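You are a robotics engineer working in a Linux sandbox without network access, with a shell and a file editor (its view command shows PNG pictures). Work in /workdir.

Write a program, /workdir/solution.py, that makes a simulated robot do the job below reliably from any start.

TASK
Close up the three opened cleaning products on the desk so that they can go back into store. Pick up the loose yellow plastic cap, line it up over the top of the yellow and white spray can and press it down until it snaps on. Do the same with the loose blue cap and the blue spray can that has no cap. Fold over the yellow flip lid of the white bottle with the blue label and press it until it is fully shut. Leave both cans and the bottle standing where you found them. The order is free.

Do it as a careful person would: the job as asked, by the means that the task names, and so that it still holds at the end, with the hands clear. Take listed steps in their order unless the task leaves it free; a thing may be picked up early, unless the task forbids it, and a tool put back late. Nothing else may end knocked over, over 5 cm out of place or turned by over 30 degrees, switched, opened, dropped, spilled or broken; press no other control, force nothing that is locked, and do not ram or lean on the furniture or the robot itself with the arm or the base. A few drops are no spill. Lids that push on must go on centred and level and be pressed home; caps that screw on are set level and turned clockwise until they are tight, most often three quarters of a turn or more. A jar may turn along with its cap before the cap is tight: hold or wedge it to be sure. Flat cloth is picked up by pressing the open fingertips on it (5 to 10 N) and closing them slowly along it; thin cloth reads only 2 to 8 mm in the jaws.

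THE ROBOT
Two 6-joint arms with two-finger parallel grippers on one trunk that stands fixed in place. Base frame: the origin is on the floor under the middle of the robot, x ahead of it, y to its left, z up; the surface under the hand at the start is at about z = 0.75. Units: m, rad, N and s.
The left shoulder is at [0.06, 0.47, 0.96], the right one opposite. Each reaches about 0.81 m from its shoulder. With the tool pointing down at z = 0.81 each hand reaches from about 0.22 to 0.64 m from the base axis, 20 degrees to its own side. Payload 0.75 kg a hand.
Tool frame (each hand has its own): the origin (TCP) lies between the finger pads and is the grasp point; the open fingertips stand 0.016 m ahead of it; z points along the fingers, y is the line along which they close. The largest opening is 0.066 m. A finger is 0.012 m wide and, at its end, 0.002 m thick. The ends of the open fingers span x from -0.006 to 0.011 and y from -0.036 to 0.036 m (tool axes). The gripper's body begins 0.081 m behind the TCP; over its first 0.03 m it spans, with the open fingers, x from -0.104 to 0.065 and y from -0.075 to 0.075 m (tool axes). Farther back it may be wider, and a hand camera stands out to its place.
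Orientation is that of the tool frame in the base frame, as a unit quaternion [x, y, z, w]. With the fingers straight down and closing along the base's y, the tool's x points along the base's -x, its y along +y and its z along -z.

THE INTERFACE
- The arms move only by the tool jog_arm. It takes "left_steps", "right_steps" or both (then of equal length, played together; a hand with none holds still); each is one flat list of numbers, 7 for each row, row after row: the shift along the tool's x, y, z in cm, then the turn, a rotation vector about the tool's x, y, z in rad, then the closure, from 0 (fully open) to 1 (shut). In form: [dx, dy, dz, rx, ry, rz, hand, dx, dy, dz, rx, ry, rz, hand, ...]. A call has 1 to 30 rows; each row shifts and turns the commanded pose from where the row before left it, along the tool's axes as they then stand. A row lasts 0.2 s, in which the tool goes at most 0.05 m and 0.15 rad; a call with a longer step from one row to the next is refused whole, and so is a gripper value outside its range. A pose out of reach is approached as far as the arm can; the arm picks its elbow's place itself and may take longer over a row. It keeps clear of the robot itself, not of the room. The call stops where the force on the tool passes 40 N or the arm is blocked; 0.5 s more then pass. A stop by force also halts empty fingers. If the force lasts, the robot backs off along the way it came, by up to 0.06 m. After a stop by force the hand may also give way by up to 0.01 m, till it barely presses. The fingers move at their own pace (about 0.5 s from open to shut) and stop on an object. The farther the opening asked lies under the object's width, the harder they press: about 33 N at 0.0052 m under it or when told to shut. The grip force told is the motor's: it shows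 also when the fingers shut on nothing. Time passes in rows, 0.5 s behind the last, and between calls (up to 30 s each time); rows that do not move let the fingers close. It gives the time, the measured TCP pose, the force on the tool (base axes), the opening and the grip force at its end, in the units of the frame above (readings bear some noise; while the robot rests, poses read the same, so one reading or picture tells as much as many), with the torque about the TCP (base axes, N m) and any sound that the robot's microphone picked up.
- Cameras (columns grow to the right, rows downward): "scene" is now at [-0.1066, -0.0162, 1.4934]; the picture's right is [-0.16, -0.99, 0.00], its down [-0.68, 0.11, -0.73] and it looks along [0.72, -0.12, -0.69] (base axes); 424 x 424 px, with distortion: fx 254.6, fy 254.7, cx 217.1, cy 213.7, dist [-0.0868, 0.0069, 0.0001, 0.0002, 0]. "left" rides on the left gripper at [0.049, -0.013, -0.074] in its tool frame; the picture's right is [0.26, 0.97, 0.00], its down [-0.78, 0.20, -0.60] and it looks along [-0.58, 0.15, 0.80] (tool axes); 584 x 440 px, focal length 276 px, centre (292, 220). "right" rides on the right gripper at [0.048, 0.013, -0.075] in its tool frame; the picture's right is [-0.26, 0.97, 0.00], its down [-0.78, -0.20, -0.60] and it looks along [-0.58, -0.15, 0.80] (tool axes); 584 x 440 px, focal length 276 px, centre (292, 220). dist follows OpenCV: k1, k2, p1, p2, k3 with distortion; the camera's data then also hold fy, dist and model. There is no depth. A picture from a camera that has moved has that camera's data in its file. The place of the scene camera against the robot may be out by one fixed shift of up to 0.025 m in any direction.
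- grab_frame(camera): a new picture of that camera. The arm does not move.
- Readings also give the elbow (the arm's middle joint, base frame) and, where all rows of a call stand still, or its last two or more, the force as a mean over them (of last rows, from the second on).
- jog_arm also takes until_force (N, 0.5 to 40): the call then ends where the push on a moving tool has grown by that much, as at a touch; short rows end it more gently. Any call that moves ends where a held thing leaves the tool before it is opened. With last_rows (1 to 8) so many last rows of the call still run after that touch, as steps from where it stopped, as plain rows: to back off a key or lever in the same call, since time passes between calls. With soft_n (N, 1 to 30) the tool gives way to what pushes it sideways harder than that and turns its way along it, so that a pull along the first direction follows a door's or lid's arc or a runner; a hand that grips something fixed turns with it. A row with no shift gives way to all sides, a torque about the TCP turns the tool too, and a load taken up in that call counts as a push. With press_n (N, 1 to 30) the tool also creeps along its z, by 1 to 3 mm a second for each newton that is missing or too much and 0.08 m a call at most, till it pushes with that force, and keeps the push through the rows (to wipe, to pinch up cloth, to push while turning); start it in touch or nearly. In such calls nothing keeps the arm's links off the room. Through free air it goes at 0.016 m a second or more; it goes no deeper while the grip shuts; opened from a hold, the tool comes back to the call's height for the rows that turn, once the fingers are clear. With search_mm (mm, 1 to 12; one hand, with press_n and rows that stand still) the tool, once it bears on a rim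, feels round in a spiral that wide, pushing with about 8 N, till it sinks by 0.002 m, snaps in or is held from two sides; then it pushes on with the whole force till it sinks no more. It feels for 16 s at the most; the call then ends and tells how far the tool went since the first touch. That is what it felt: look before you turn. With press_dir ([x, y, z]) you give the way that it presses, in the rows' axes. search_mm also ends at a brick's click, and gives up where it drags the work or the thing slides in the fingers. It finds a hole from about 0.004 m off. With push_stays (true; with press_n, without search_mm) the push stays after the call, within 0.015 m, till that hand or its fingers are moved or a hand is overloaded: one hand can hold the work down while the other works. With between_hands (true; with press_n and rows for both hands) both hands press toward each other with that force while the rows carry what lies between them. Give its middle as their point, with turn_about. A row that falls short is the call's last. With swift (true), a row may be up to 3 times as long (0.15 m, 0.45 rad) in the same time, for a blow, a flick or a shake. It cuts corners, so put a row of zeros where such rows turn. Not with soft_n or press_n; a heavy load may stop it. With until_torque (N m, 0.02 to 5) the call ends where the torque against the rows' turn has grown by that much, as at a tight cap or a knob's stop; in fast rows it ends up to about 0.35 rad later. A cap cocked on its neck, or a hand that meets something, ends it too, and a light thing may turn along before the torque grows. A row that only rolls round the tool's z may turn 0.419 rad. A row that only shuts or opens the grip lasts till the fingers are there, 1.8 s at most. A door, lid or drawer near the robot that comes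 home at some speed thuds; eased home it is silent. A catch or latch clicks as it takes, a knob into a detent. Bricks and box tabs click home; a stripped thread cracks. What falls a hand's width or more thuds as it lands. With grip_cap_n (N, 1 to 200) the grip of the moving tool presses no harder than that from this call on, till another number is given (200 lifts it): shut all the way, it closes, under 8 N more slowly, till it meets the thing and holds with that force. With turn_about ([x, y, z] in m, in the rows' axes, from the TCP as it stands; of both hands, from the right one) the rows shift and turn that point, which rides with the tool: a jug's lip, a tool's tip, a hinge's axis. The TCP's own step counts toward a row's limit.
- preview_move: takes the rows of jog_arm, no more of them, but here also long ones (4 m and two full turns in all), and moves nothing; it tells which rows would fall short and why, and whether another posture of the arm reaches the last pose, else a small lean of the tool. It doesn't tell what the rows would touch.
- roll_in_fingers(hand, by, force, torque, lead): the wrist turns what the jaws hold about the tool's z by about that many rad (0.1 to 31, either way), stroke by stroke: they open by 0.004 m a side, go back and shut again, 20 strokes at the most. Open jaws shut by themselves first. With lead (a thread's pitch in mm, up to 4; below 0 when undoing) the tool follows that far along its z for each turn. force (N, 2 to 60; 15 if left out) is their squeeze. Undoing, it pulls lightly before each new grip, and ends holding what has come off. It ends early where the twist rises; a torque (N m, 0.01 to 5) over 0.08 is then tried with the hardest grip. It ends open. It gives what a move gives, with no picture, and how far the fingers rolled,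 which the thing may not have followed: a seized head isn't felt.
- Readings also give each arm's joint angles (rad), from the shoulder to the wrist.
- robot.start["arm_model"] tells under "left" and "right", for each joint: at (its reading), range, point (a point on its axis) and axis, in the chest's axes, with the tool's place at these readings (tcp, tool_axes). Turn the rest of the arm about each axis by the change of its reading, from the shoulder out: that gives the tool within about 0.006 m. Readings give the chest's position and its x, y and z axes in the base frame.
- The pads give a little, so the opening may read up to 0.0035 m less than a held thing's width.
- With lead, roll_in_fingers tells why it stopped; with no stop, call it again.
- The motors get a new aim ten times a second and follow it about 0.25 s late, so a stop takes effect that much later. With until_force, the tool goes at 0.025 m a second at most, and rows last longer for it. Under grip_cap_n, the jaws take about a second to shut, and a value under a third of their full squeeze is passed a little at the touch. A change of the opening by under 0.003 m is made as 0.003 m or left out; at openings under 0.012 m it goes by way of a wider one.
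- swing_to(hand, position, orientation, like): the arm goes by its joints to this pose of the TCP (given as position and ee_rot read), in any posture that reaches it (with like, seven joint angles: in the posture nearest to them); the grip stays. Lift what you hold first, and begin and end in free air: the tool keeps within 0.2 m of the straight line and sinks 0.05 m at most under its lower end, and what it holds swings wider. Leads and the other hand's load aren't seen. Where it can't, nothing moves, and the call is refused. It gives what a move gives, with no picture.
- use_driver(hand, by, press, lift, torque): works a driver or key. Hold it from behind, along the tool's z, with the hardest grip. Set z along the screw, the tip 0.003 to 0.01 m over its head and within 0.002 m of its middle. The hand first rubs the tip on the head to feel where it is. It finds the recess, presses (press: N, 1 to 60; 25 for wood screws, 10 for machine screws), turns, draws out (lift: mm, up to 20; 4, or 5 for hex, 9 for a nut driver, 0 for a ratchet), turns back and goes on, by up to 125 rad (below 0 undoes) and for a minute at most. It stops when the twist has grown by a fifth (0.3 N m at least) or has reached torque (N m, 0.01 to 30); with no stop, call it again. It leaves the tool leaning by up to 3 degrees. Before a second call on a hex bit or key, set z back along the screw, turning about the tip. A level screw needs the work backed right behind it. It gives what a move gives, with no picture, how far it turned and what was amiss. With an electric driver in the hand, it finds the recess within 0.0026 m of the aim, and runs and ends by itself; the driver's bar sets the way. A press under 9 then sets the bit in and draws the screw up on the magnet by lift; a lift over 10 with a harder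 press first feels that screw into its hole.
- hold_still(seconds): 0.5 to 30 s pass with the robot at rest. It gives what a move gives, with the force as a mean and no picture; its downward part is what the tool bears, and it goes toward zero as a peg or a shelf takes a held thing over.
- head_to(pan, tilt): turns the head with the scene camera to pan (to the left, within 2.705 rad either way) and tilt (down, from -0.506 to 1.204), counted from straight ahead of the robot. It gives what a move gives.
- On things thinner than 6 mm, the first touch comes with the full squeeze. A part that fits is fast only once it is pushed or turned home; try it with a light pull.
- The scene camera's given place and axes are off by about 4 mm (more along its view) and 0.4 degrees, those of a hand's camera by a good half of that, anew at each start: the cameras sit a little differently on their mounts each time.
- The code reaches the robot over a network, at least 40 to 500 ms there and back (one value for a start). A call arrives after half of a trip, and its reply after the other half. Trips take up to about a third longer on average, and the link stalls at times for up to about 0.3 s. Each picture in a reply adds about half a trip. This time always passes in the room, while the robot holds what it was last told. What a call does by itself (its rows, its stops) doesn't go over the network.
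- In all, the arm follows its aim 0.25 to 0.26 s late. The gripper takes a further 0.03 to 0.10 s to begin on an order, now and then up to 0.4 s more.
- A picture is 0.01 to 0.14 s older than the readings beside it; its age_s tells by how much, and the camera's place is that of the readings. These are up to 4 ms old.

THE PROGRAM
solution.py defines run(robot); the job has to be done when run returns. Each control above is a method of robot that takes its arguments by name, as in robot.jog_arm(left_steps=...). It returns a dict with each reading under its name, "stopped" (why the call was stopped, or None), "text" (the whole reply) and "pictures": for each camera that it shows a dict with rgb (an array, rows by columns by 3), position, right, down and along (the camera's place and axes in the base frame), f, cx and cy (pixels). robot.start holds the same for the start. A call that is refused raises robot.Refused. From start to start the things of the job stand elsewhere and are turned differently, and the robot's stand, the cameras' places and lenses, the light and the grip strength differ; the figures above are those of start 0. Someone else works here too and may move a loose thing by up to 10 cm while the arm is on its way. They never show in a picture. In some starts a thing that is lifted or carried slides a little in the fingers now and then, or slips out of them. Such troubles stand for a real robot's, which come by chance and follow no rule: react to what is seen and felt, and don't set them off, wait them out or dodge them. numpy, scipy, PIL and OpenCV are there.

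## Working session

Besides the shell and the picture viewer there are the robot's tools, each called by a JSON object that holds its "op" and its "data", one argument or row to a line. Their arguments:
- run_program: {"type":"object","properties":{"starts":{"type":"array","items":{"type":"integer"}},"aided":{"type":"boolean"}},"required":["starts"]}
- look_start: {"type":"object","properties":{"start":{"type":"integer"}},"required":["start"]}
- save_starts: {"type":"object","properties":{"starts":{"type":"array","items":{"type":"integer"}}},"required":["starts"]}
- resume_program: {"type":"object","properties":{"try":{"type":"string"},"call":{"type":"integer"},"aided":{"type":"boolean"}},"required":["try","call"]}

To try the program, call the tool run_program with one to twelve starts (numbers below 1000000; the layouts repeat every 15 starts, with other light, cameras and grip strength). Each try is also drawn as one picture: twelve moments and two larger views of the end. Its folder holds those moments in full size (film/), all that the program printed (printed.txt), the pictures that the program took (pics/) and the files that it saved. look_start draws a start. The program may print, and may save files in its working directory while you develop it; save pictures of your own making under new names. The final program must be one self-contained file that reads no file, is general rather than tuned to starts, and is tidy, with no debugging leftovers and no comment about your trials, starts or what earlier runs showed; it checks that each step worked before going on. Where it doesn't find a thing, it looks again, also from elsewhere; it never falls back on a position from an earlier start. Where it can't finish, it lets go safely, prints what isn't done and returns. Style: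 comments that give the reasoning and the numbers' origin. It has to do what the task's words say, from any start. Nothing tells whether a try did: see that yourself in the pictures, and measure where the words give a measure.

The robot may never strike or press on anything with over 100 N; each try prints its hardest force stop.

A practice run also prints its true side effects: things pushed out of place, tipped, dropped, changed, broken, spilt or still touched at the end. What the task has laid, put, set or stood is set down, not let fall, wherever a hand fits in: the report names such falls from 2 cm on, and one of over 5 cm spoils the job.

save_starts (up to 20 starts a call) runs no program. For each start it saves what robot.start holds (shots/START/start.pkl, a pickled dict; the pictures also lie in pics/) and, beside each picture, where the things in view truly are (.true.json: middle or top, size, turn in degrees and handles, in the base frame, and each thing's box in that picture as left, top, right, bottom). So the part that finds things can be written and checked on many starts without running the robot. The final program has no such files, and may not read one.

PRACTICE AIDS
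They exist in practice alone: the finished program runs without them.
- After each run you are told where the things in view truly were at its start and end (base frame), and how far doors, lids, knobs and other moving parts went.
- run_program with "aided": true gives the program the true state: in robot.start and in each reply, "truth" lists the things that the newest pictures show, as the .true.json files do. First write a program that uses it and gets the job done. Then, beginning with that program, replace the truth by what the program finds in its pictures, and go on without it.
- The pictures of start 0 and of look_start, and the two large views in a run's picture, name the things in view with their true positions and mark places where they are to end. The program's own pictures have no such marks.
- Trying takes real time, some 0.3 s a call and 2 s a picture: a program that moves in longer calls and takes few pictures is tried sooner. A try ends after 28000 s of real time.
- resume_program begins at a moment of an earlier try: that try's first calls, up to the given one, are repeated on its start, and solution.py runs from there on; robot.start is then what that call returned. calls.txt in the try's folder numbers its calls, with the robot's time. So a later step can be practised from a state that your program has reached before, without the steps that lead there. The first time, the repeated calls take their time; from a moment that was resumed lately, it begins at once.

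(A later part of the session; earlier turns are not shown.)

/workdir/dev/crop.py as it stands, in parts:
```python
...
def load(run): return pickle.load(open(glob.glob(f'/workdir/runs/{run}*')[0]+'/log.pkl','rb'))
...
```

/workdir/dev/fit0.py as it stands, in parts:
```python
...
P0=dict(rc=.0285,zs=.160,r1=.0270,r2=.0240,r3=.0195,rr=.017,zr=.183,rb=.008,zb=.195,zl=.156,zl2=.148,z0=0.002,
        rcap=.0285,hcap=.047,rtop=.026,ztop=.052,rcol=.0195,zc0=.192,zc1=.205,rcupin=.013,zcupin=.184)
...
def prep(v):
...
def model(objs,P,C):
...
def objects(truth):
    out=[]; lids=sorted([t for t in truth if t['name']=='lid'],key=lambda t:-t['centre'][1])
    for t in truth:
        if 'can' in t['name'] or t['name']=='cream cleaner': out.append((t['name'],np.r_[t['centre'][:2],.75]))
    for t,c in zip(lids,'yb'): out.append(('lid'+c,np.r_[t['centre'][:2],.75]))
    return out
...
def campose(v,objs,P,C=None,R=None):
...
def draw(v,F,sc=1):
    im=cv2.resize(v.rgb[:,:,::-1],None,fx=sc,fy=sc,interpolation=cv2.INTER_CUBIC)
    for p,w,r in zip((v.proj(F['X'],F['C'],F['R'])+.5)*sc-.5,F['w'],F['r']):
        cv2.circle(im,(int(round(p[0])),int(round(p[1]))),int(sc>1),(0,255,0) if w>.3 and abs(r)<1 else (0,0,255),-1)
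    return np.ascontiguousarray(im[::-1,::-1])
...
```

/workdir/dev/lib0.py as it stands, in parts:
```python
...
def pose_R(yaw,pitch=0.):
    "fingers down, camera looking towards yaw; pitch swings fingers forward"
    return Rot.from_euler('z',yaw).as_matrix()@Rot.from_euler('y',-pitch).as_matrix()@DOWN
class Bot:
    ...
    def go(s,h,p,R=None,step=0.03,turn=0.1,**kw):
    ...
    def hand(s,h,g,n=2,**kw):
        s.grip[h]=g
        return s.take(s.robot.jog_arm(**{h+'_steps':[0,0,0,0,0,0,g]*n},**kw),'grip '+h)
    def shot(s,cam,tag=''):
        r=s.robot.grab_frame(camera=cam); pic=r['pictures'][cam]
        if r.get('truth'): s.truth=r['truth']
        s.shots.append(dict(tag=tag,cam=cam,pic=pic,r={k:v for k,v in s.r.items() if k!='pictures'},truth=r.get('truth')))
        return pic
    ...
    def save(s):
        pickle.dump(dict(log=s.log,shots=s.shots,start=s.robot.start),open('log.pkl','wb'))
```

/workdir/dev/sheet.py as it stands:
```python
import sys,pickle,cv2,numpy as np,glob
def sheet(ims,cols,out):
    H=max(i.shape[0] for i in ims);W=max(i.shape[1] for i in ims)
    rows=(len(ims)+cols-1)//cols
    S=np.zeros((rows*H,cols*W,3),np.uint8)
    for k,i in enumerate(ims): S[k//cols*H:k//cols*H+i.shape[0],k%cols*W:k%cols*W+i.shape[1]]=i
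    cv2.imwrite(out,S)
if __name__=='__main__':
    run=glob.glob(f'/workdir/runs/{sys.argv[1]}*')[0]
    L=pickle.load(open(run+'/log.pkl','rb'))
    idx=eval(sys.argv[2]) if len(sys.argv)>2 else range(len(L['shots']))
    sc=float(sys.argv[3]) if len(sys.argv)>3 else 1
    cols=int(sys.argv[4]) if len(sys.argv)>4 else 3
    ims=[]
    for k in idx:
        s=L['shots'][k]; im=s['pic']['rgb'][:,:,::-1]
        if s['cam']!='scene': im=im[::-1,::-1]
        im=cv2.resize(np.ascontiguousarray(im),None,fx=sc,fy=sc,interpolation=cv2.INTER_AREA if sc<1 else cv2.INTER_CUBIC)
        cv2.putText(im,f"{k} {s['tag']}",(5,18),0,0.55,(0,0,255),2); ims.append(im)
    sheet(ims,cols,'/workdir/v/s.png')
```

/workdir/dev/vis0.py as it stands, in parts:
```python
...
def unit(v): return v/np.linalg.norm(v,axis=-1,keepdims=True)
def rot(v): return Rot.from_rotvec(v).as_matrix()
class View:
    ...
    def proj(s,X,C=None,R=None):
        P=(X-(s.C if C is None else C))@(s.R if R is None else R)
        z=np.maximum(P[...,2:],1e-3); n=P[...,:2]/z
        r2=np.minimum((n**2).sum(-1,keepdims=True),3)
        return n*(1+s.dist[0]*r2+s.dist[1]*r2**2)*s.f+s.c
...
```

View /workdir/v/s.png

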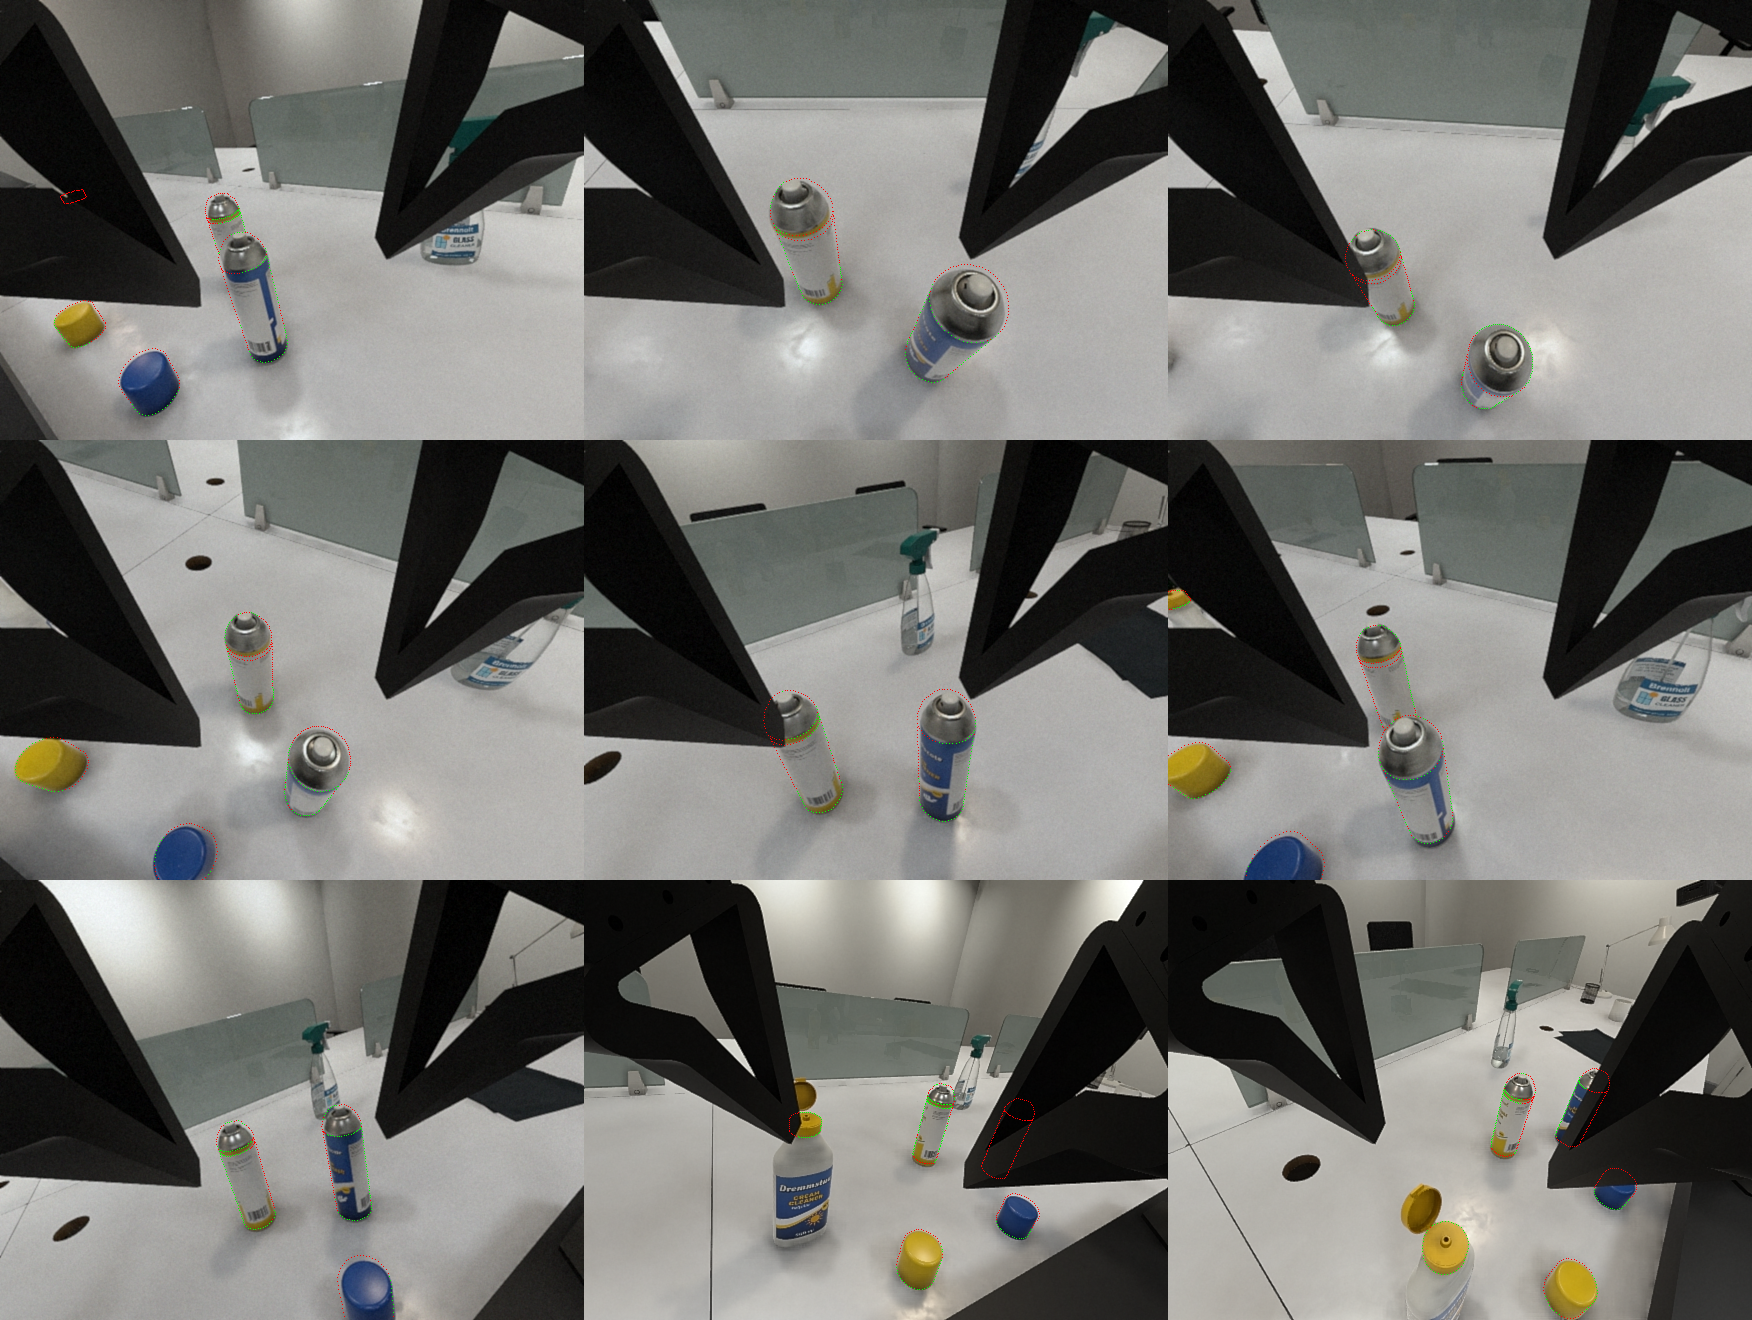

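```bash
cd /workdir/dev; cat > fit1.py <<'E'
from fit0 import *
import fit0,sys
P=dict(P0); P.update(rc=.026,r1=.0245,r2=.0215,r3=.0175,rr=.0155,zr=.183,rcap=.026,rtop=.024,hcap=.046,ztop=.05,zl=.158,zl2=.151)
data=[]
for run in ['004_start0','004_start2','004_start11','003']:
    L=load(run); objs=objects(L['start']['truth'])
    for k,s in enumerate(L['shots']):
        if s['cam']=='scene' or '[' in s['tag']: continue
        data.append([prep(View(s['pic'])),objs,None,run,k])
keys=['rc','zs','r1','r2','r3','rr','zr','zl','zl2','z0','rcap','hcap','rtop','ztop','rcol','zc0','zc1']
for it in range(7):
    H=np.eye(len(keys))*1e5; g=np.zeros(len(keys)); used=0; inl=[]
    for d in data:
        v,objs,F=d[:3]
        F=d[2]=campose(v,objs,P) if it in(0,2,4) else campose(v,objs,P,F['C'],F['R'])
        C,R=F['C'],F['R']; w=F['w']; good=((w>.3)&(abs(F['r'])<1)).sum()/max(1,(w>.3).sum()); inl.append(good)
        if good<.55 or len(set(F['O'][w>.3]))<2: continue
        used+=1
        X,q,n=F['X'],F['q'],F['n']
        f=lambda X,x:((v.proj(X,C+x[:3],rot(x[3:])@R)-q)*n).sum(1)
        X0=model(objs,P,C)[0][F['ok']]; r=f(X,np.zeros(6)); r0=f(X0,np.zeros(6))
        Jc=np.stack([(f(X,e*1e-5)-r)/1e-5 for e in np.eye(6)],1)
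        Js=np.stack([(f(model(objs,{**P,k:P[k]+2e-4},C)[0][F['ok']],np.zeros(6))-r0)/2e-4 for k in keys],1)
        W=w/(1+(r/.7)**2)
        A=Jc.T@(W[:,None]*Jc)+np.eye(6)*10;B=Jc.T@(W[:,None]*Js)
        H+=Js.T@(W[:,None]*Js)-B.T@np.linalg.solve(A,B); g+=Js.T@(W*r)-B.T@np.linalg.solve(A,Jc.T@(W*r))
    x=-np.linalg.solve(H,g)
    for k,e in zip(keys,x): P[k]+=np.clip(e*1.3,-.002,.002)
    print(it,used,len(data),np.round(np.median(inl),2),{k:round(P[k]*1000,1) for k in keys},flush=True)
pickle.dump(P,open('P.pkl','wb'))
ims=[]
for d in data[0:72:12]:
    ims.append(draw(d[0],d[2],2)[300:880,150:1000])
sheet(ims,2,'/workdir/v/s.png')
E
time python3 fit1.py | sed 's/np.float64//g'
```

```text
0 85 91 0.83 {'rc': (26.5), 'zs': (161.0), 'r1': (24.7), 'r2': (21.2), 'r3': (17.5), 'rr': (15.6), 'zr': (183.0), 'zl': (159.5), 'zl2': (152.6), 'z0': (1.7), 'rcap': (26.9), 'hcap': (46.2), 'rtop': (25.8), 'ztop': (49.2), 'rcol': (19.4), 'zc0': (190.5), 'zc1': (203.9)}
1 85 91 0.93 {'rc': (26.7), 'zs': (160.7), 'r1': (24.6), 'r2': (21.2), 'r3': (17.5), 'rr': (16.0), 'zr': (182.5), 'zl': (160.0), 'zl2': (153.0), 'z0': (1.8), 'rcap': (27.1), 'hcap': (45.8), 'rtop': (26.3), 'ztop': (48.8), 'rcol': (19.4), 'zc0': (190.5), 'zc1': (204.0)}
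2 85 91 0.93 {'rc': (26.8), 'zs': (160.7), 'r1': (24.7), 'r2': (21.3), 'r3': (17.5), 'rr': (16.3), 'zr': (182.0), 'zl': (160.1), 'zl2': (153.3), 'z0': (1.8), 'rcap': (27.1), 'hcap': (45.5), 'rtop': (26.4), 'ztop': (48.7), 'rcol': (19.4), 'zc0': (190.7), 'zc1': (204.2)}
3 85 91 0.92 {'rc': (26.9), 'zs': (160.6), 'r1': (24.8), 'r2': (21.3), 'r3': (17.5), 'rr': (16.5), 'zr': (181.7), 'zl': (160.2), 'zl2': (153.3), 'z0': (1.9), 'rcap': (27.1), 'hcap': (45.0), 'rtop': (26.4), 'ztop': (48.7), 'rcol': (19.4), 'zc0': (190.7), 'zc1': (204.2)}
4 85 91 0.92 {'rc': (26.9), 'zs': (160.6), 'r1': (24.8), 'r2': (21.3), 'r3': (17.5), 'rr': (16.6), 'zr': (181.6), 'zl': (160.3), 'zl2': (153.4), 'z0': (1.9), 'rcap': (27.1), 'hcap': (44.4), 'rtop': (26.5), 'ztop': (48.6), 'rcol': (19.4), 'zc0': (190.8), 'zc1': (204.3)}
5 85 91 0.93 {'rc': (26.9), 'zs': (160.5), 'r1': (24.8), 'r2': (21.3), 'r3': (17.5), 'rr': (16.7), 'zr': (181.5), 'zl': (160.3), 'zl2': (153.4), 'z0': (1.9), 'rcap': (27.2), 'hcap': (43.9), 'rtop': (26.5), 'ztop': (48.6), 'rcol': (19.4), 'zc0': (190.8), 'zc1': (204.3)}
6 85 91 0.92 {'rc': (26.9), 'zs': (160.5), 'r1': (24.8), 'r2': (21.3), 'r3': (17.5), 'rr': (16.7), 'zr': (181.5), 'zl': (160.3), 'zl2': (153.4), 'z0': (1.8), 'rcap': (27.2), 'hcap': (43.8), 'rtop': (26.5), 'ztop': (48.6), 'rcol': (19.4), 'zc0': (190.8), 'zc1': (204.3)}
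real	1m1.490s
user	0m59.724s
sys	0m3.893s
```

View /workdir/v/s.png

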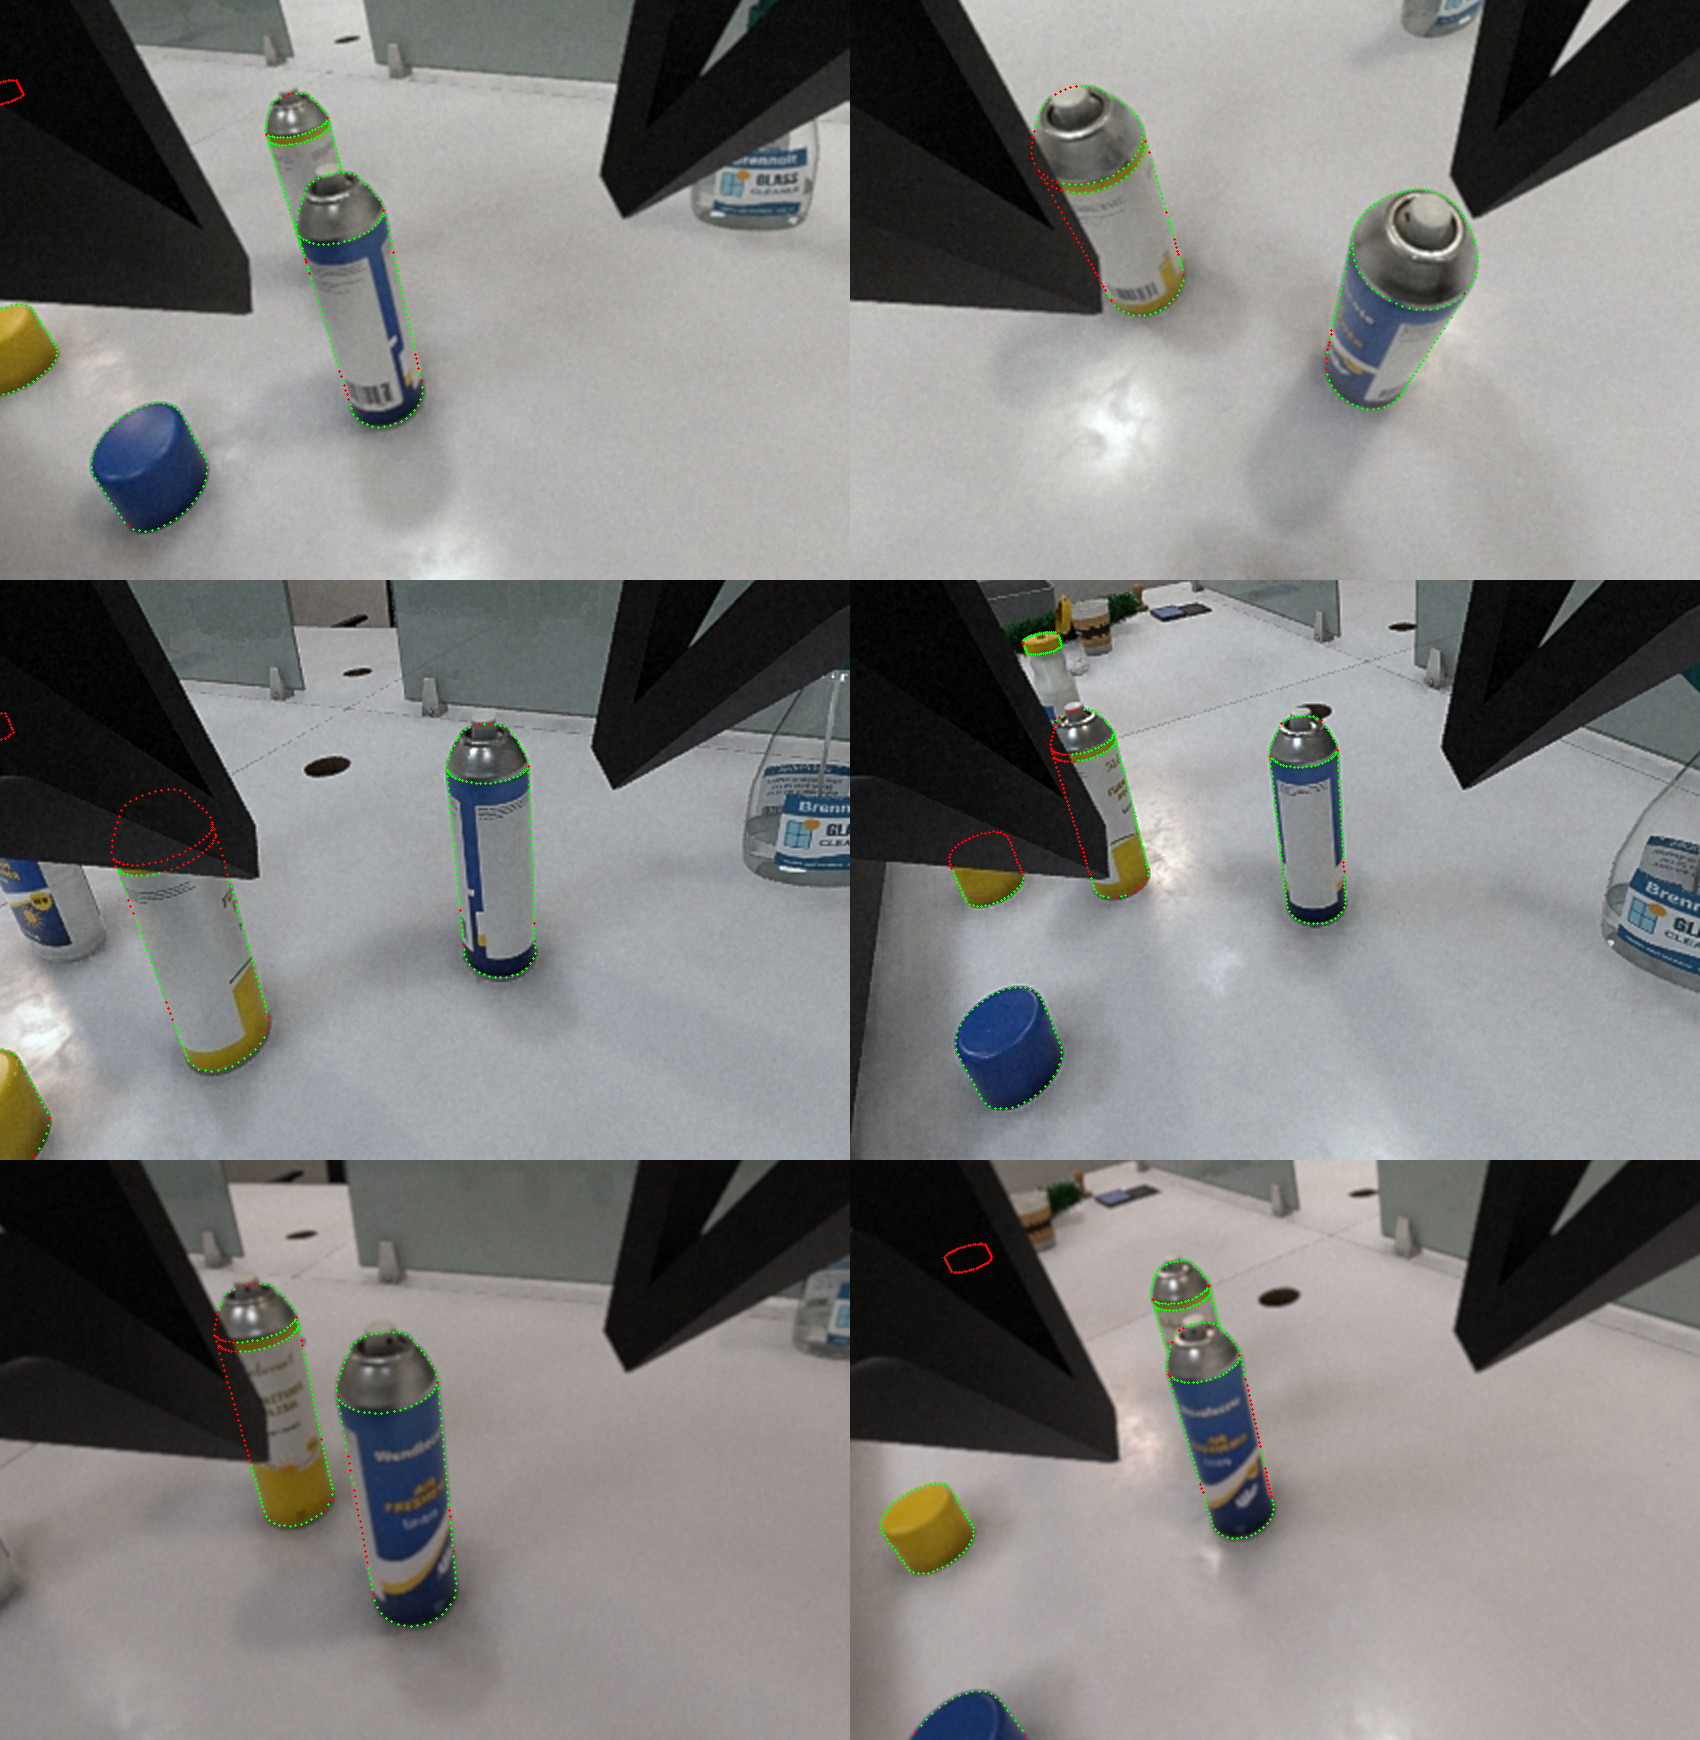

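```bash
cd /workdir/dev; cat > kin.py <<'E'
from vis0 import *
class Kin:
    def __init__(s,m):
        k=[0,1,3,4,5,6]; s.k=k
        s.at=np.array(m['at'])[k]; s.pt=np.array(m['point'])[k]+[0,0,.96]; s.ax=unit(np.array(m['axis'])[k]); s.range=np.array(m['range'])[k]
        s.tcp=np.array(m['tcp'])+[0,0,.96]; u,_,vt=np.linalg.svd(np.array(m['tool_axes']).T); s.R=u@vt
    def fk(s,q):
        R=np.eye(3);t=np.zeros(3);pts=[];axs=[]
        for i in range(6):
            pts.append(R@s.pt[i]+t);axs.append(R@s.ax[i])
            Q=rot(s.ax[i]*(q[i]-s.at[i])); t=t+R@(s.pt[i]-Q@s.pt[i]); R=R@Q
        p=R@s.tcp+t; pts=np.array(pts);axs=np.array(axs)
        return p,R@s.R,np.r_[np.cross(axs,p-pts).T,axs.T],pts,axs
E
cat > an1.py <<'E'
from fit0 import *; from kin import *
np.set_printoptions(linewidth=200,suppress=True,precision=1)
P=pickle.load(open('P.pkl','rb')); out={}
for run in ['004_start0','004_start2','004_start11']:
    L=load(run); objs=objects(L['start']['truth']); print(run); out[run]=[]
    for k,s in enumerate(L['shots']):
        h=s['cam']; v=prep(View(s['pic'])); F=campose(v,objs,P); w=F['w']
        good=((w>.3)&(abs(F['r'])<1)).sum()/max(1,(w>.3).sum())
        K=Kin(L['start']['arm_model'][h]); q=np.array(s['r'][h+'_joint angles'])[K.k]
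        p,R,J,_,_=K.fk(q); pr=np.array(s['r'][h+'_position'])
        dR=F['R']@v.R.T; pt=F['C']+dR@(pr-v.C); e=np.r_[pt-pr,Rot.from_matrix(dR).as_rotvec()]
        out[run].append(dict(h=h,q=q,e=e,good=good,cov=F['cov'],tag=s['tag'],r=s['r'],C=v.C,Rc=v.R,Ct=F['C'],Rt=F['R']))
        if run=='004_start0': print(k,h[0],'%.2f'%good,'fk',1000*(p-pr),'dp',e[:3]*1000,'drot tool',np.degrees(R.T@e[3:]),'dq',np.degrees(np.linalg.solve(J,e)),'q',q,s['tag'])
pickle.dump(out,open('err.pkl','wb'))
E
python3 an1.py
```

```text
004_start0
0 r 0.95 fk [-0.1  0.3  0.1] dp [-4.7  1.6 -4.7] drot tool [0.2 2.6 3.5] dq [ 1.5 -1.2  0.9 -2.5 -1.   5.1] q [-0.8 -0.5  2.1  0.5  1.5 -1.7] 1
1 r 0.91 fk [ 0.1  0.2 -0.2] dp [ 1.2  0.6 -4. ] drot tool [ 2.5 -1.8  3.3] dq [ 1.6 -0.5  1.3 -2.9 -2.1  5.1] q [ 0.5 -0.   1.7  0.   1.5  0.2] 2
2 r 0.88 fk [0.1 0.1 0.2] dp [-0.2  1.  -4. ] drot tool [ 2.7 -1.5  3.9] dq [ 1.7 -1.   2.  -2.8 -2.4  5.3] q [ 0.4 -0.   1.5  0.   1.7  0. ] 3
3 r 0.92 fk [ 0.1  0.2 -0. ] dp [ 1.   0.2 -4.2] drot tool [ 2.6 -0.1  3.7] dq [ 1.4 -0.6  1.4 -2.3 -2.   4.9] q [ 0.4 -0.1  1.6  0.   1.7 -0.4] 4
4 r 0.88 fk [ 0.1  0.2 -0.2] dp [ 2.2  0.6 -3.4] drot tool [2.5 0.2 3.8] dq [ 1.4 -0.2  0.9 -2.4 -1.6  5. ] q [ 0.4 -0.1  1.6  0.   1.7 -0.4] 4 [0.02, 0, 0] 0
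5 r 0.91 fk [-0.2 -0.  -0.7] dp [ 0.9  0.3 -3.7] drot tool [ 2.6 -0.   3.7] dq [ 1.5 -0.6  1.3 -2.3 -1.8  4.9] q [ 0.4 -0.2  1.6  0.   1.7 -0.4] 4 [-0.02, 0, 0] 0
6 r 0.91 fk [0.1 0.2 0.2] dp [ 1.8  1.7 -3. ] drot tool [2.6 0.2 3.7] dq [ 1.7 -0.2  0.8 -2.4 -1.5  5.2] q [ 0.4 -0.1  1.6  0.   1.7 -0.4] 4 [0, 0.02, 0] 0
7 r 0.91 fk [-0. -0.  0.] dp [ 1.5 -0.7 -4.4] drot tool [2.5 0.1 3.7] dq [ 1.3 -0.5  1.3 -2.3 -1.8  4.8] q [ 0.4 -0.2  1.6  0.   1.7 -0.4] 4 [0, -0.02, 0] 0
8 r 0.90 fk [ 0.1 -0.1 -0. ] dp [ 1.1  0.3 -4. ] drot tool [ 2.5 -0.   3.8] dq [ 1.5 -0.6  1.4 -2.3 -1.9  5. ] q [ 0.4 -0.2  1.6  0.   1.7 -0.4] 4 [0, 0, 0] 0.15
9 r 0.90 fk [-0.1  0.4 -0.5] dp [ 1.7  1.  -3. ] drot tool [2.5 0.3 3.8] dq [ 1.6 -0.2  0.8 -2.5 -1.4  5.2] q [ 0.4 -0.2  1.6  0.   1.7 -0.4] 4 [0, 0, 0] -0.15
10 r 0.92 fk [ 0.1 -0.1 -0. ] dp [ 2.9  1.6 -1.1] drot tool [ 0.6 -2.8  3.2] dq [ 1.6 -0.   0.7 -2.9 -1.3  5.2] q [ 0.8 -0.2  1.8 -0.2  1.4  1. ] 5
11 r 0.91 fk [0.4 0.1 0.2] dp [-0.2  0.8 -4.4] drot tool [1.8 1.6 3.1] dq [ 1.8 -0.5  1.  -2.6 -1.6  5.2] q [-0.1 -0.3  1.9  0.2  1.4 -1. ] 6
12 r 0.96 fk [0.1 0.  0.2] dp [ 2.1 -0.5 -3.5] drot tool [2.3 0.  3.1] dq [ 1.9 -0.3  0.8 -2.6 -1.7  5.2] q [ 0.3 -0.5  2.   0.1  1.4 -0.4] 7
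13 r 0.85 fk [ 0.3  0.  -0.2] dp [ 0.3  1.4 -3.3] drot tool [ 1.8 -2.8  4. ] dq [ 1.8 -0.7  1.5 -3.1 -2.   5.4] q [0.5 0.1 1.4 0.  1.7 0.6] 8
14 r 0.86 fk [ 0.1  0.2 -0.3] dp [ 0.9  1.3 -3.4] drot tool [ 1.8 -2.8  4. ] dq [ 1.7 -0.6  1.5 -3.1 -2.   5.3] q [0.5 0.1 1.4 0.  1.7 0.6] 8 [0.02, 0, 0] 0
15 r 0.87 fk [-0.   0.2 -0.1] dp [-0.9  1.2 -3.5] drot tool [ 1.7 -2.8  3.9] dq [ 1.9 -0.9  1.8 -3.1 -2.1  5.4] q [0.5 0.1 1.4 0.  1.7 0.7] 8 [-0.02, 0, 0] 0
16 r 0.82 fk [ 0.1 -0.3 -0.1] dp [ 5.4  0.4 -2.4] drot tool [ 1.5 -1.   4. ] dq [ 0.6  1.  -0.9 -1.8 -0.   4.4] q [0.5 0.1 1.4 0.  1.7 0.7] 8 [0, 0.02, 0] 0
17 r 0.87 fk [-0.2  0.2 -0.3] dp [ 6.2 -0.5 -2.8] drot tool [ 1.7 -0.8  4.1] dq [ 0.5  1.3 -1.1 -1.9  0.2  4.3] q [0.5 0.1 1.4 0.  1.7 0.6] 8 [0, -0.02, 0] 0
18 r 0.85 fk [-0.1  0.2 -0.6] dp [ 6.4 -0.5 -2.5] drot tool [ 1.5 -0.8  4.5] dq [ 0.4  1.2 -1.1 -1.7  0.1  4.6] q [0.5 0.1 1.4 0.  1.7 0.7] 8 [0, 0, 0] 0.15
19 r 0.85 fk [ 0.1  0.3 -0.1] dp [ 0.1  1.3 -3.3] drot tool [ 1.8 -2.8  3.8] dq [ 1.8 -0.8  1.6 -3.1 -2.1  5.3] q [0.5 0.1 1.4 0.  1.7 0.6] 8 [0, 0, 0] -0.15
20 r 1.00 fk [ 0.1 -0.   0.1] dp [4.5 5.8 3. ] drot tool [-1.4 -2.   3.7] dq [ 0.5  0.5 -0.4 -2.2 -0.7  4.2] q [ 1.5 -0.2  1.8 -0.5  1.6  1.8] 9
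21 r 0.88 fk [ 0.1 -0.   0.4] dp [ 3.5 -0.3 -2. ] drot tool [ 1.4 -2.3  2.9] dq [ 1.5 -0.2  0.9 -2.8 -1.6  4.9] q [ 0.6 -0.4  1.9 -0.1  1.4  0.6] 10
22 r 0.92 fk [ 0.   0.2 -0.4] dp [-0.5  0.5 -3.7] drot tool [1.6 1.8 3.1] dq [ 1.8 -0.5  0.8 -2.6 -1.4  5.2] q [-0.1 -0.3  1.9  0.2  1.4 -1.1] 11
23 r 0.96 fk [-0.   0.3  0. ] dp [-4.3  2.3 -3.9] drot tool [-0.1  2.8  3.9] dq [ 1.3 -1.2  0.9 -2.5 -1.   4.8] q [-0.9 -0.3  1.9  0.5  1.7 -1.9] 12
24 r 0.94 fk [0.1 0.  0.1] dp [-4.2  2.2 -3.8] drot tool [-0.1  2.8  3.9] dq [ 1.3 -1.2  0.9 -2.5 -1.   4.8] q [-0.9 -0.3  1.9  0.5  1.7 -1.8] 12 [0.02, 0, 0] 0
25 r 0.96 fk [-0.1 -0.2  0.1] dp [-4.7  2.1 -3.4] drot tool [-0.2  2.8  4. ] dq [ 1.2 -1.3  0.8 -2.5 -0.8  4.9] q [-0.9 -0.3  1.9  0.5  1.7 -1.9] 12 [-0.02, 0, 0] 0
26 r 0.95 fk [ 0.1  0.2 -0.1] dp [-4.5  3.1 -3.6] drot tool [-0.1  2.8  3.9] dq [ 1.4 -1.4  1.  -2.5 -1.   5. ] q [-0.9 -0.3  1.9  0.5  1.7 -1.9] 12 [0, 0.02, 0] 0
27 r 0.94 fk [ 0.2 -0.1 -0.1] dp [-4.1  1.8 -3.6] drot tool [-0.2  2.8  4. ] dq [ 1.3 -1.1  0.7 -2.5 -0.9  4.9] q [-0.9 -0.3  1.9  0.5  1.7 -1.9] 12 [0, -0.02, 0] 0
28 r 0.95 fk [-0.1  0.2 -0.2] dp [-4.4  2.3 -3.5] drot tool [-0.1  2.8  4.3] dq [ 1.3 -1.3  0.8 -2.5 -0.9  5.2] q [-0.9 -0.3  1.9  0.5  1.7 -1.8] 12 [0, 0, 0] 0.15
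29 r 0.96 fk [ 0.2  0.1 -0.1] dp [-4.5  2.2 -3.3] drot tool [-0.2  2.8  3.9] dq [ 1.3 -1.2  0.8 -2.5 -0.8  4.8] q [-0.9 -0.3  1.9  0.5  1.7 -1.9] 12 [0, 0, 0] -0.15
30 r 0.92 fk [-0.1  0.1  0.1] dp [ 1.3  0.1 -4.3] drot tool [ 2.  -2.4  3.4] dq [ 1.6 -0.6  1.4 -2.8 -2.1  5.1] q [ 0.5 -0.1  1.7  0.   1.5  0.5] 13
31 r 0.92 fk [-0.1 -0.1 -0.5] dp [ 1.   0.2 -3.6] drot tool [2.2 0.5 2.8] dq [ 1.6 -0.3  0.8 -2.5 -1.6  5. ] q [ 0.2 -0.3  1.9  0.2  1.3 -0.6] 14
32 r 0.92 fk [-0.1  0.4  0.6] dp [ 4.2  1.  -0.5] drot tool [ 1.2 -2.1  2.9] dq [ 1.3  0.   0.4 -2.5 -1.3  4.7] q [ 0.8 -0.4  2.  -0.2  1.4  0.6] 15
33 r 0.81 fk [ 0.1 -0.2 -0.1] dp [ 4.4  0.1 -3. ] drot tool [ 1.6 -0.8  3.6] dq [ 0.6  0.7 -0.4 -1.7 -0.4  4.3] q [0.5 0.1 1.5 0.  1.5 0.4] 16
34 r 0.80 fk [-0.3  0.5  0.1] dp [ 4.7 -0.1 -3. ] drot tool [ 1.8 -0.7  3.6] dq [ 0.6  0.9 -0.6 -1.9 -0.2  4.3] q [0.5 0.1 1.5 0.  1.5 0.4] 16 [0.02, 0, 0] 0
35 r 0.82 fk [ 0.1 -0.2 -0.4] dp [ 4.   0.7 -2.7] drot tool [ 1.7 -0.6  3.6] dq [ 0.7  0.8 -0.6 -1.8 -0.2  4.5] q [0.5 0.1 1.5 0.  1.5 0.4] 16 [-0.02, 0, 0] 0
36 r 0.81 fk [-0.5 -0.  -0.3] dp [ 4.9  1.4 -2.8] drot tool [ 1.6 -0.6  3.7] dq [ 0.7  1.1 -0.9 -1.7 -0.   4.4] q [0.5 0.1 1.5 0.  1.5 0.4] 16 [0, 0.02, 0] 0
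37 r 0.81 fk [0.2 0.4 0.2] dp [ 4.4 -0.  -3. ] drot tool [ 1.7 -0.6  3.7] dq [ 0.6  0.8 -0.5 -1.8 -0.2  4.4] q [0.5 0.1 1.5 0.  1.5 0.4] 16 [0, -0.02, 0] 0
38 r 0.80 fk [0.3 0.1 0.4] dp [ 4.3  0.1 -2.9] drot tool [ 1.6 -0.7  3.8] dq [ 0.6  0.8 -0.5 -1.8 -0.3  4.5] q [0.5 0.1 1.5 0.  1.5 0.4] 16 [0, 0, 0] 0.15
39 r 0.83 fk [-0.   0.   0.1] dp [ 5.4  0.2 -2.9] drot tool [ 1.6 -0.4  3.6] dq [ 0.5  1.2 -1.  -1.7  0.1  4.2] q [0.5 0.1 1.5 0.  1.5 0.4] 16 [0, 0, 0] -0.15
40 l 0.90 fk [-0.5 -0.4 -0.2] dp [-0.6 -0.   7.8] drot tool [ 0.6 -2.  -0.1] dq [-0.6 -1.   0.5  1.7 -0.8 -0.4] q [ 0.8  0.5  0.9  0.1  1.6 -0.5] 1
41 l 0.97 fk [ 0.2  0.4 -0.2] dp [-7.3  0.6  5.3] drot tool [ 1.6  0.1 -0.5] dq [ 0.6 -0.9 -0.2  1.2  0.1  0.2] q [ 1.5 -0.2  1.8 -0.4  1.2  0.9] 2
42 l 0.96 fk [-0.6  0.   0.1] dp [0.6 2.2 9. ] drot tool [-0.9 -1.8 -0.2] dq [-1.1 -0.8 -0.2  1.6  0.  -0.4] q [ 0.2 -0.1  1.6  0.5  1.5 -1.2] 3
43 l 0.97 fk [-0.6  0.1 -0.1] dp [0.6 2.1 8.9] drot tool [-0.6 -1.8 -0.5] dq [-0.8 -1.1  0.3  1.5 -0.3 -0.3] q [ 0.5  0.1  1.5  0.5  1.3 -1.1] 4
44 l 0.97 fk [-0.6 -0.4  0.4] dp [-1.8 -0.4  8.1] drot tool [ 1.  -1.7 -0.1] dq [-0.5 -0.8 -0.2  1.6 -0.3 -0.3] q [ 0.8  0.2  1.1  0.1  1.6 -0.3] 5
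45 l 0.97 fk [-0.3 -0.2  0.1] dp [-6.2  0.8  6. ] drot tool [ 1.6  0.3 -0.7] dq [ 0.2 -1.1  0.1  1.5 -0.  -0.2] q [ 1.4  0.   1.7 -0.4  1.1  0.9] 6
46 l 0.92 fk [-0.3 -0.1 -0.7] dp [-1.  -0.5  8. ] drot tool [ 0.5 -1.9  0. ] dq [-0.6 -0.7 -0.2  1.6 -0.4 -0.3] q [ 0.7  0.3  1.   0.1  1.6 -0.6] 7
47 l 0.93 fk [-0.2  0.4  0.3] dp [-0.7  1.5  8.4] drot tool [ 0.1 -1.8 -0.8] dq [-0.7 -1.2  0.3  1.5 -0.2 -0.3] q [ 0.7 -0.1  1.8  0.3  1.  -0.6] 8
004_start2
004_start11
```

```bash
cd /workdir; cat > solution.py <<'E'
import sys; sys.path.insert(0,'/workdir/dev')
from lib0 import *
def run(robot):
    b=Bot(robot)
    try:
        b.go('left',[0.33,0.2,1.12],pose_R(-1.2))
        b.go('left',[0.3,0.13,1.16],pose_R(-1.57,np.radians(53)))
        b.go('right',[0.3,-0.12,1.1],pose_R(0))
        for y in [0,30,60,90,135,180]:
            b.go('right',[0.3,-0.12,1.1],pose_R(np.radians(y))); b.shot('left',f'{y}')
        for y in [90,0,-45,-90]:
            b.go('right',[0.3,-0.12,1.1],pose_R(np.radians(y))); 
            if y<0: b.shot('left',f'{y}')
        b.go('right',[0.3,-0.12,1.1],pose_R(np.radians(90)))
        b.hand('right',1.); b.shot('left','shut'); b.shot('right','shut')
        b.hand('right',0.)
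        b.go('right',[0.3,-0.12,1.2],pose_R(np.radians(90),np.radians(80))); b.shot('left','front')
        b.go('right',[0.3,-0.35,1.12],pose_R(np.radians(0)))
        b.go('left',[0.3,0.13,1.1],pose_R(-1.57,np.radians(0)))
        b.go('left',[0.22,0.1,1.0],pose_R(-1.57,np.radians(10))); b.shot('left','deck')
        b.go('left',[0.2,0.0,0.92],pose_R(-1.57,np.radians(20))); b.shot('left','deck')
        b.go('left',[0.2,0.0,1.1],pose_R(-1.57,np.radians(0)))
        for x in (0.1,0.13,0.15,0.16,0.17,0.18,0.19,0.2,0.22):
            rows=b.rows('left',np.array([x,0.1,1.0]),pose_R(-1.57),1,9)
            rows+= [[0,0,1,0,0,0,0]]*23
            r=robot.preview_move(left_steps=[float(v) for row in rows for v in row]); print(x,r['text'][:200])
    finally:
        b.save()
E
```

```text
(no output)
```

{"op": "run_program", "data": {
  "starts": [0],
  "aided": true
}}

```text
start 0: the program ran to its end; ended at 57 s after 45 calls; force stops 0; side effects: none; picture: runs/005_start0/film.png
truly, at the start (base frame, m): furniture polish can middle [0.49, -0.238, 0.847], turned 135.0 degrees; air freshener can middle [0.395, -0.373, 0.847], turned 170.0 degrees; cream cleaner flip lid middle [0.421, 0.08, 0.974], turned to 110.0 degrees (shut 0.0, open 150.0); cream cleaner middle [0.39, 0.08, 0.853], turned -90.0 degrees; lid middle [0.27, -0.06, 0.776], turned -90.0 degrees; lid middle [0.27, -0.28, 0.776], turned -90.0 degrees
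truly, at the end (base frame, m): furniture polish can middle [0.49, -0.238, 0.847], turned 135.0 degrees; air freshener can middle [0.395, -0.373, 0.847], turned 170.0 degrees; cream cleaner flip lid middle [0.421, 0.08, 0.974], turned to 110.0 degrees (shut 0.0, open 150.0); cream cleaner middle [0.39, 0.08, 0.853], turned -90.0 degrees; lid middle [0.27, -0.06, 0.776], turned -90.0 degrees; lid middle [0.27, -0.28, 0.776], turned -90.0 degrees
truly, parts that move: cream cleaner flip lid turns from 0 (shut) to 150 (open) degrees: 110 at the start, 110 to 110 on the way, 110 at the end
0.1 left hand would fall short: row 17, 18, 19, 20, 21, 22, 23, 24 (row 17: the arm would meet the robot's body; short by 0.007 m and 0.0 rad; no clear posture reaches the last pose from here)
0.13 left hand would fall short: row 17, 18, 19, 20, 21, 22, 23, 24 (row 17: the arm would meet the robot's body; short by 0.005 m and 0.0 rad; no clear posture reaches the last pose from here)
0.15 left hand would fall short: row 17, 18, 19, 20, 21, 22, 23, 24 (row 17: the arm would meet the robot's body; short by 0.005 m and 0.0 rad; no clear posture reaches the last pose from here)
0.16 left hand would fall short: row 17, 18, 19, 20, 21, 22, 23, 24 (row 17: the arm would meet the robot's body; short by 0.005 m and 0.0 rad; no clear posture reaches the last pose from here)
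0.17 left hand would fall short: row 17, 18, 19, 20, 21, 22, 23, 24 (row 17: the arm would meet the robot's body; short by 0.005 m and 0.0 rad; no clear posture reaches the last pose from here)
0.18 left hand would fall short: row 17, 18, 19, 20, 21, 22, 23, 24 (row 17: the arm would meet the robot's body; short by 0.005 m and 0.0 rad; no clear posture reaches the last pose from here)
0.19 left hand would fall short: row 17, 18, 19, 20, 21, 22, 23, 24 (row 17: the arm would meet the robot's body; short by 0.005 m and 0.0 rad; no clear posture reaches the last pose from here)
0.2 left hand would fall short: row 17, 18, 19, 20, 21, 22, 23, 24 (row 17: the arm would meet the robot's body; short by 0.005 m and 0.0 rad; no clear posture reaches the last pose from here)
0.22 left hand would fall short: row 20, 21, 22, 23, 24 (row 20: the arm would meet the robot's body; short by 0.012 m and 0.0 rad; no clear posture reaches the last pose from here; it does with the tool t
```

```bash
cd /workdir; python3 dev/sheet.py 005 "[0,1,3,4,5,7,8,10,11,12,9]" 1 3
```

```text
(no output)
```

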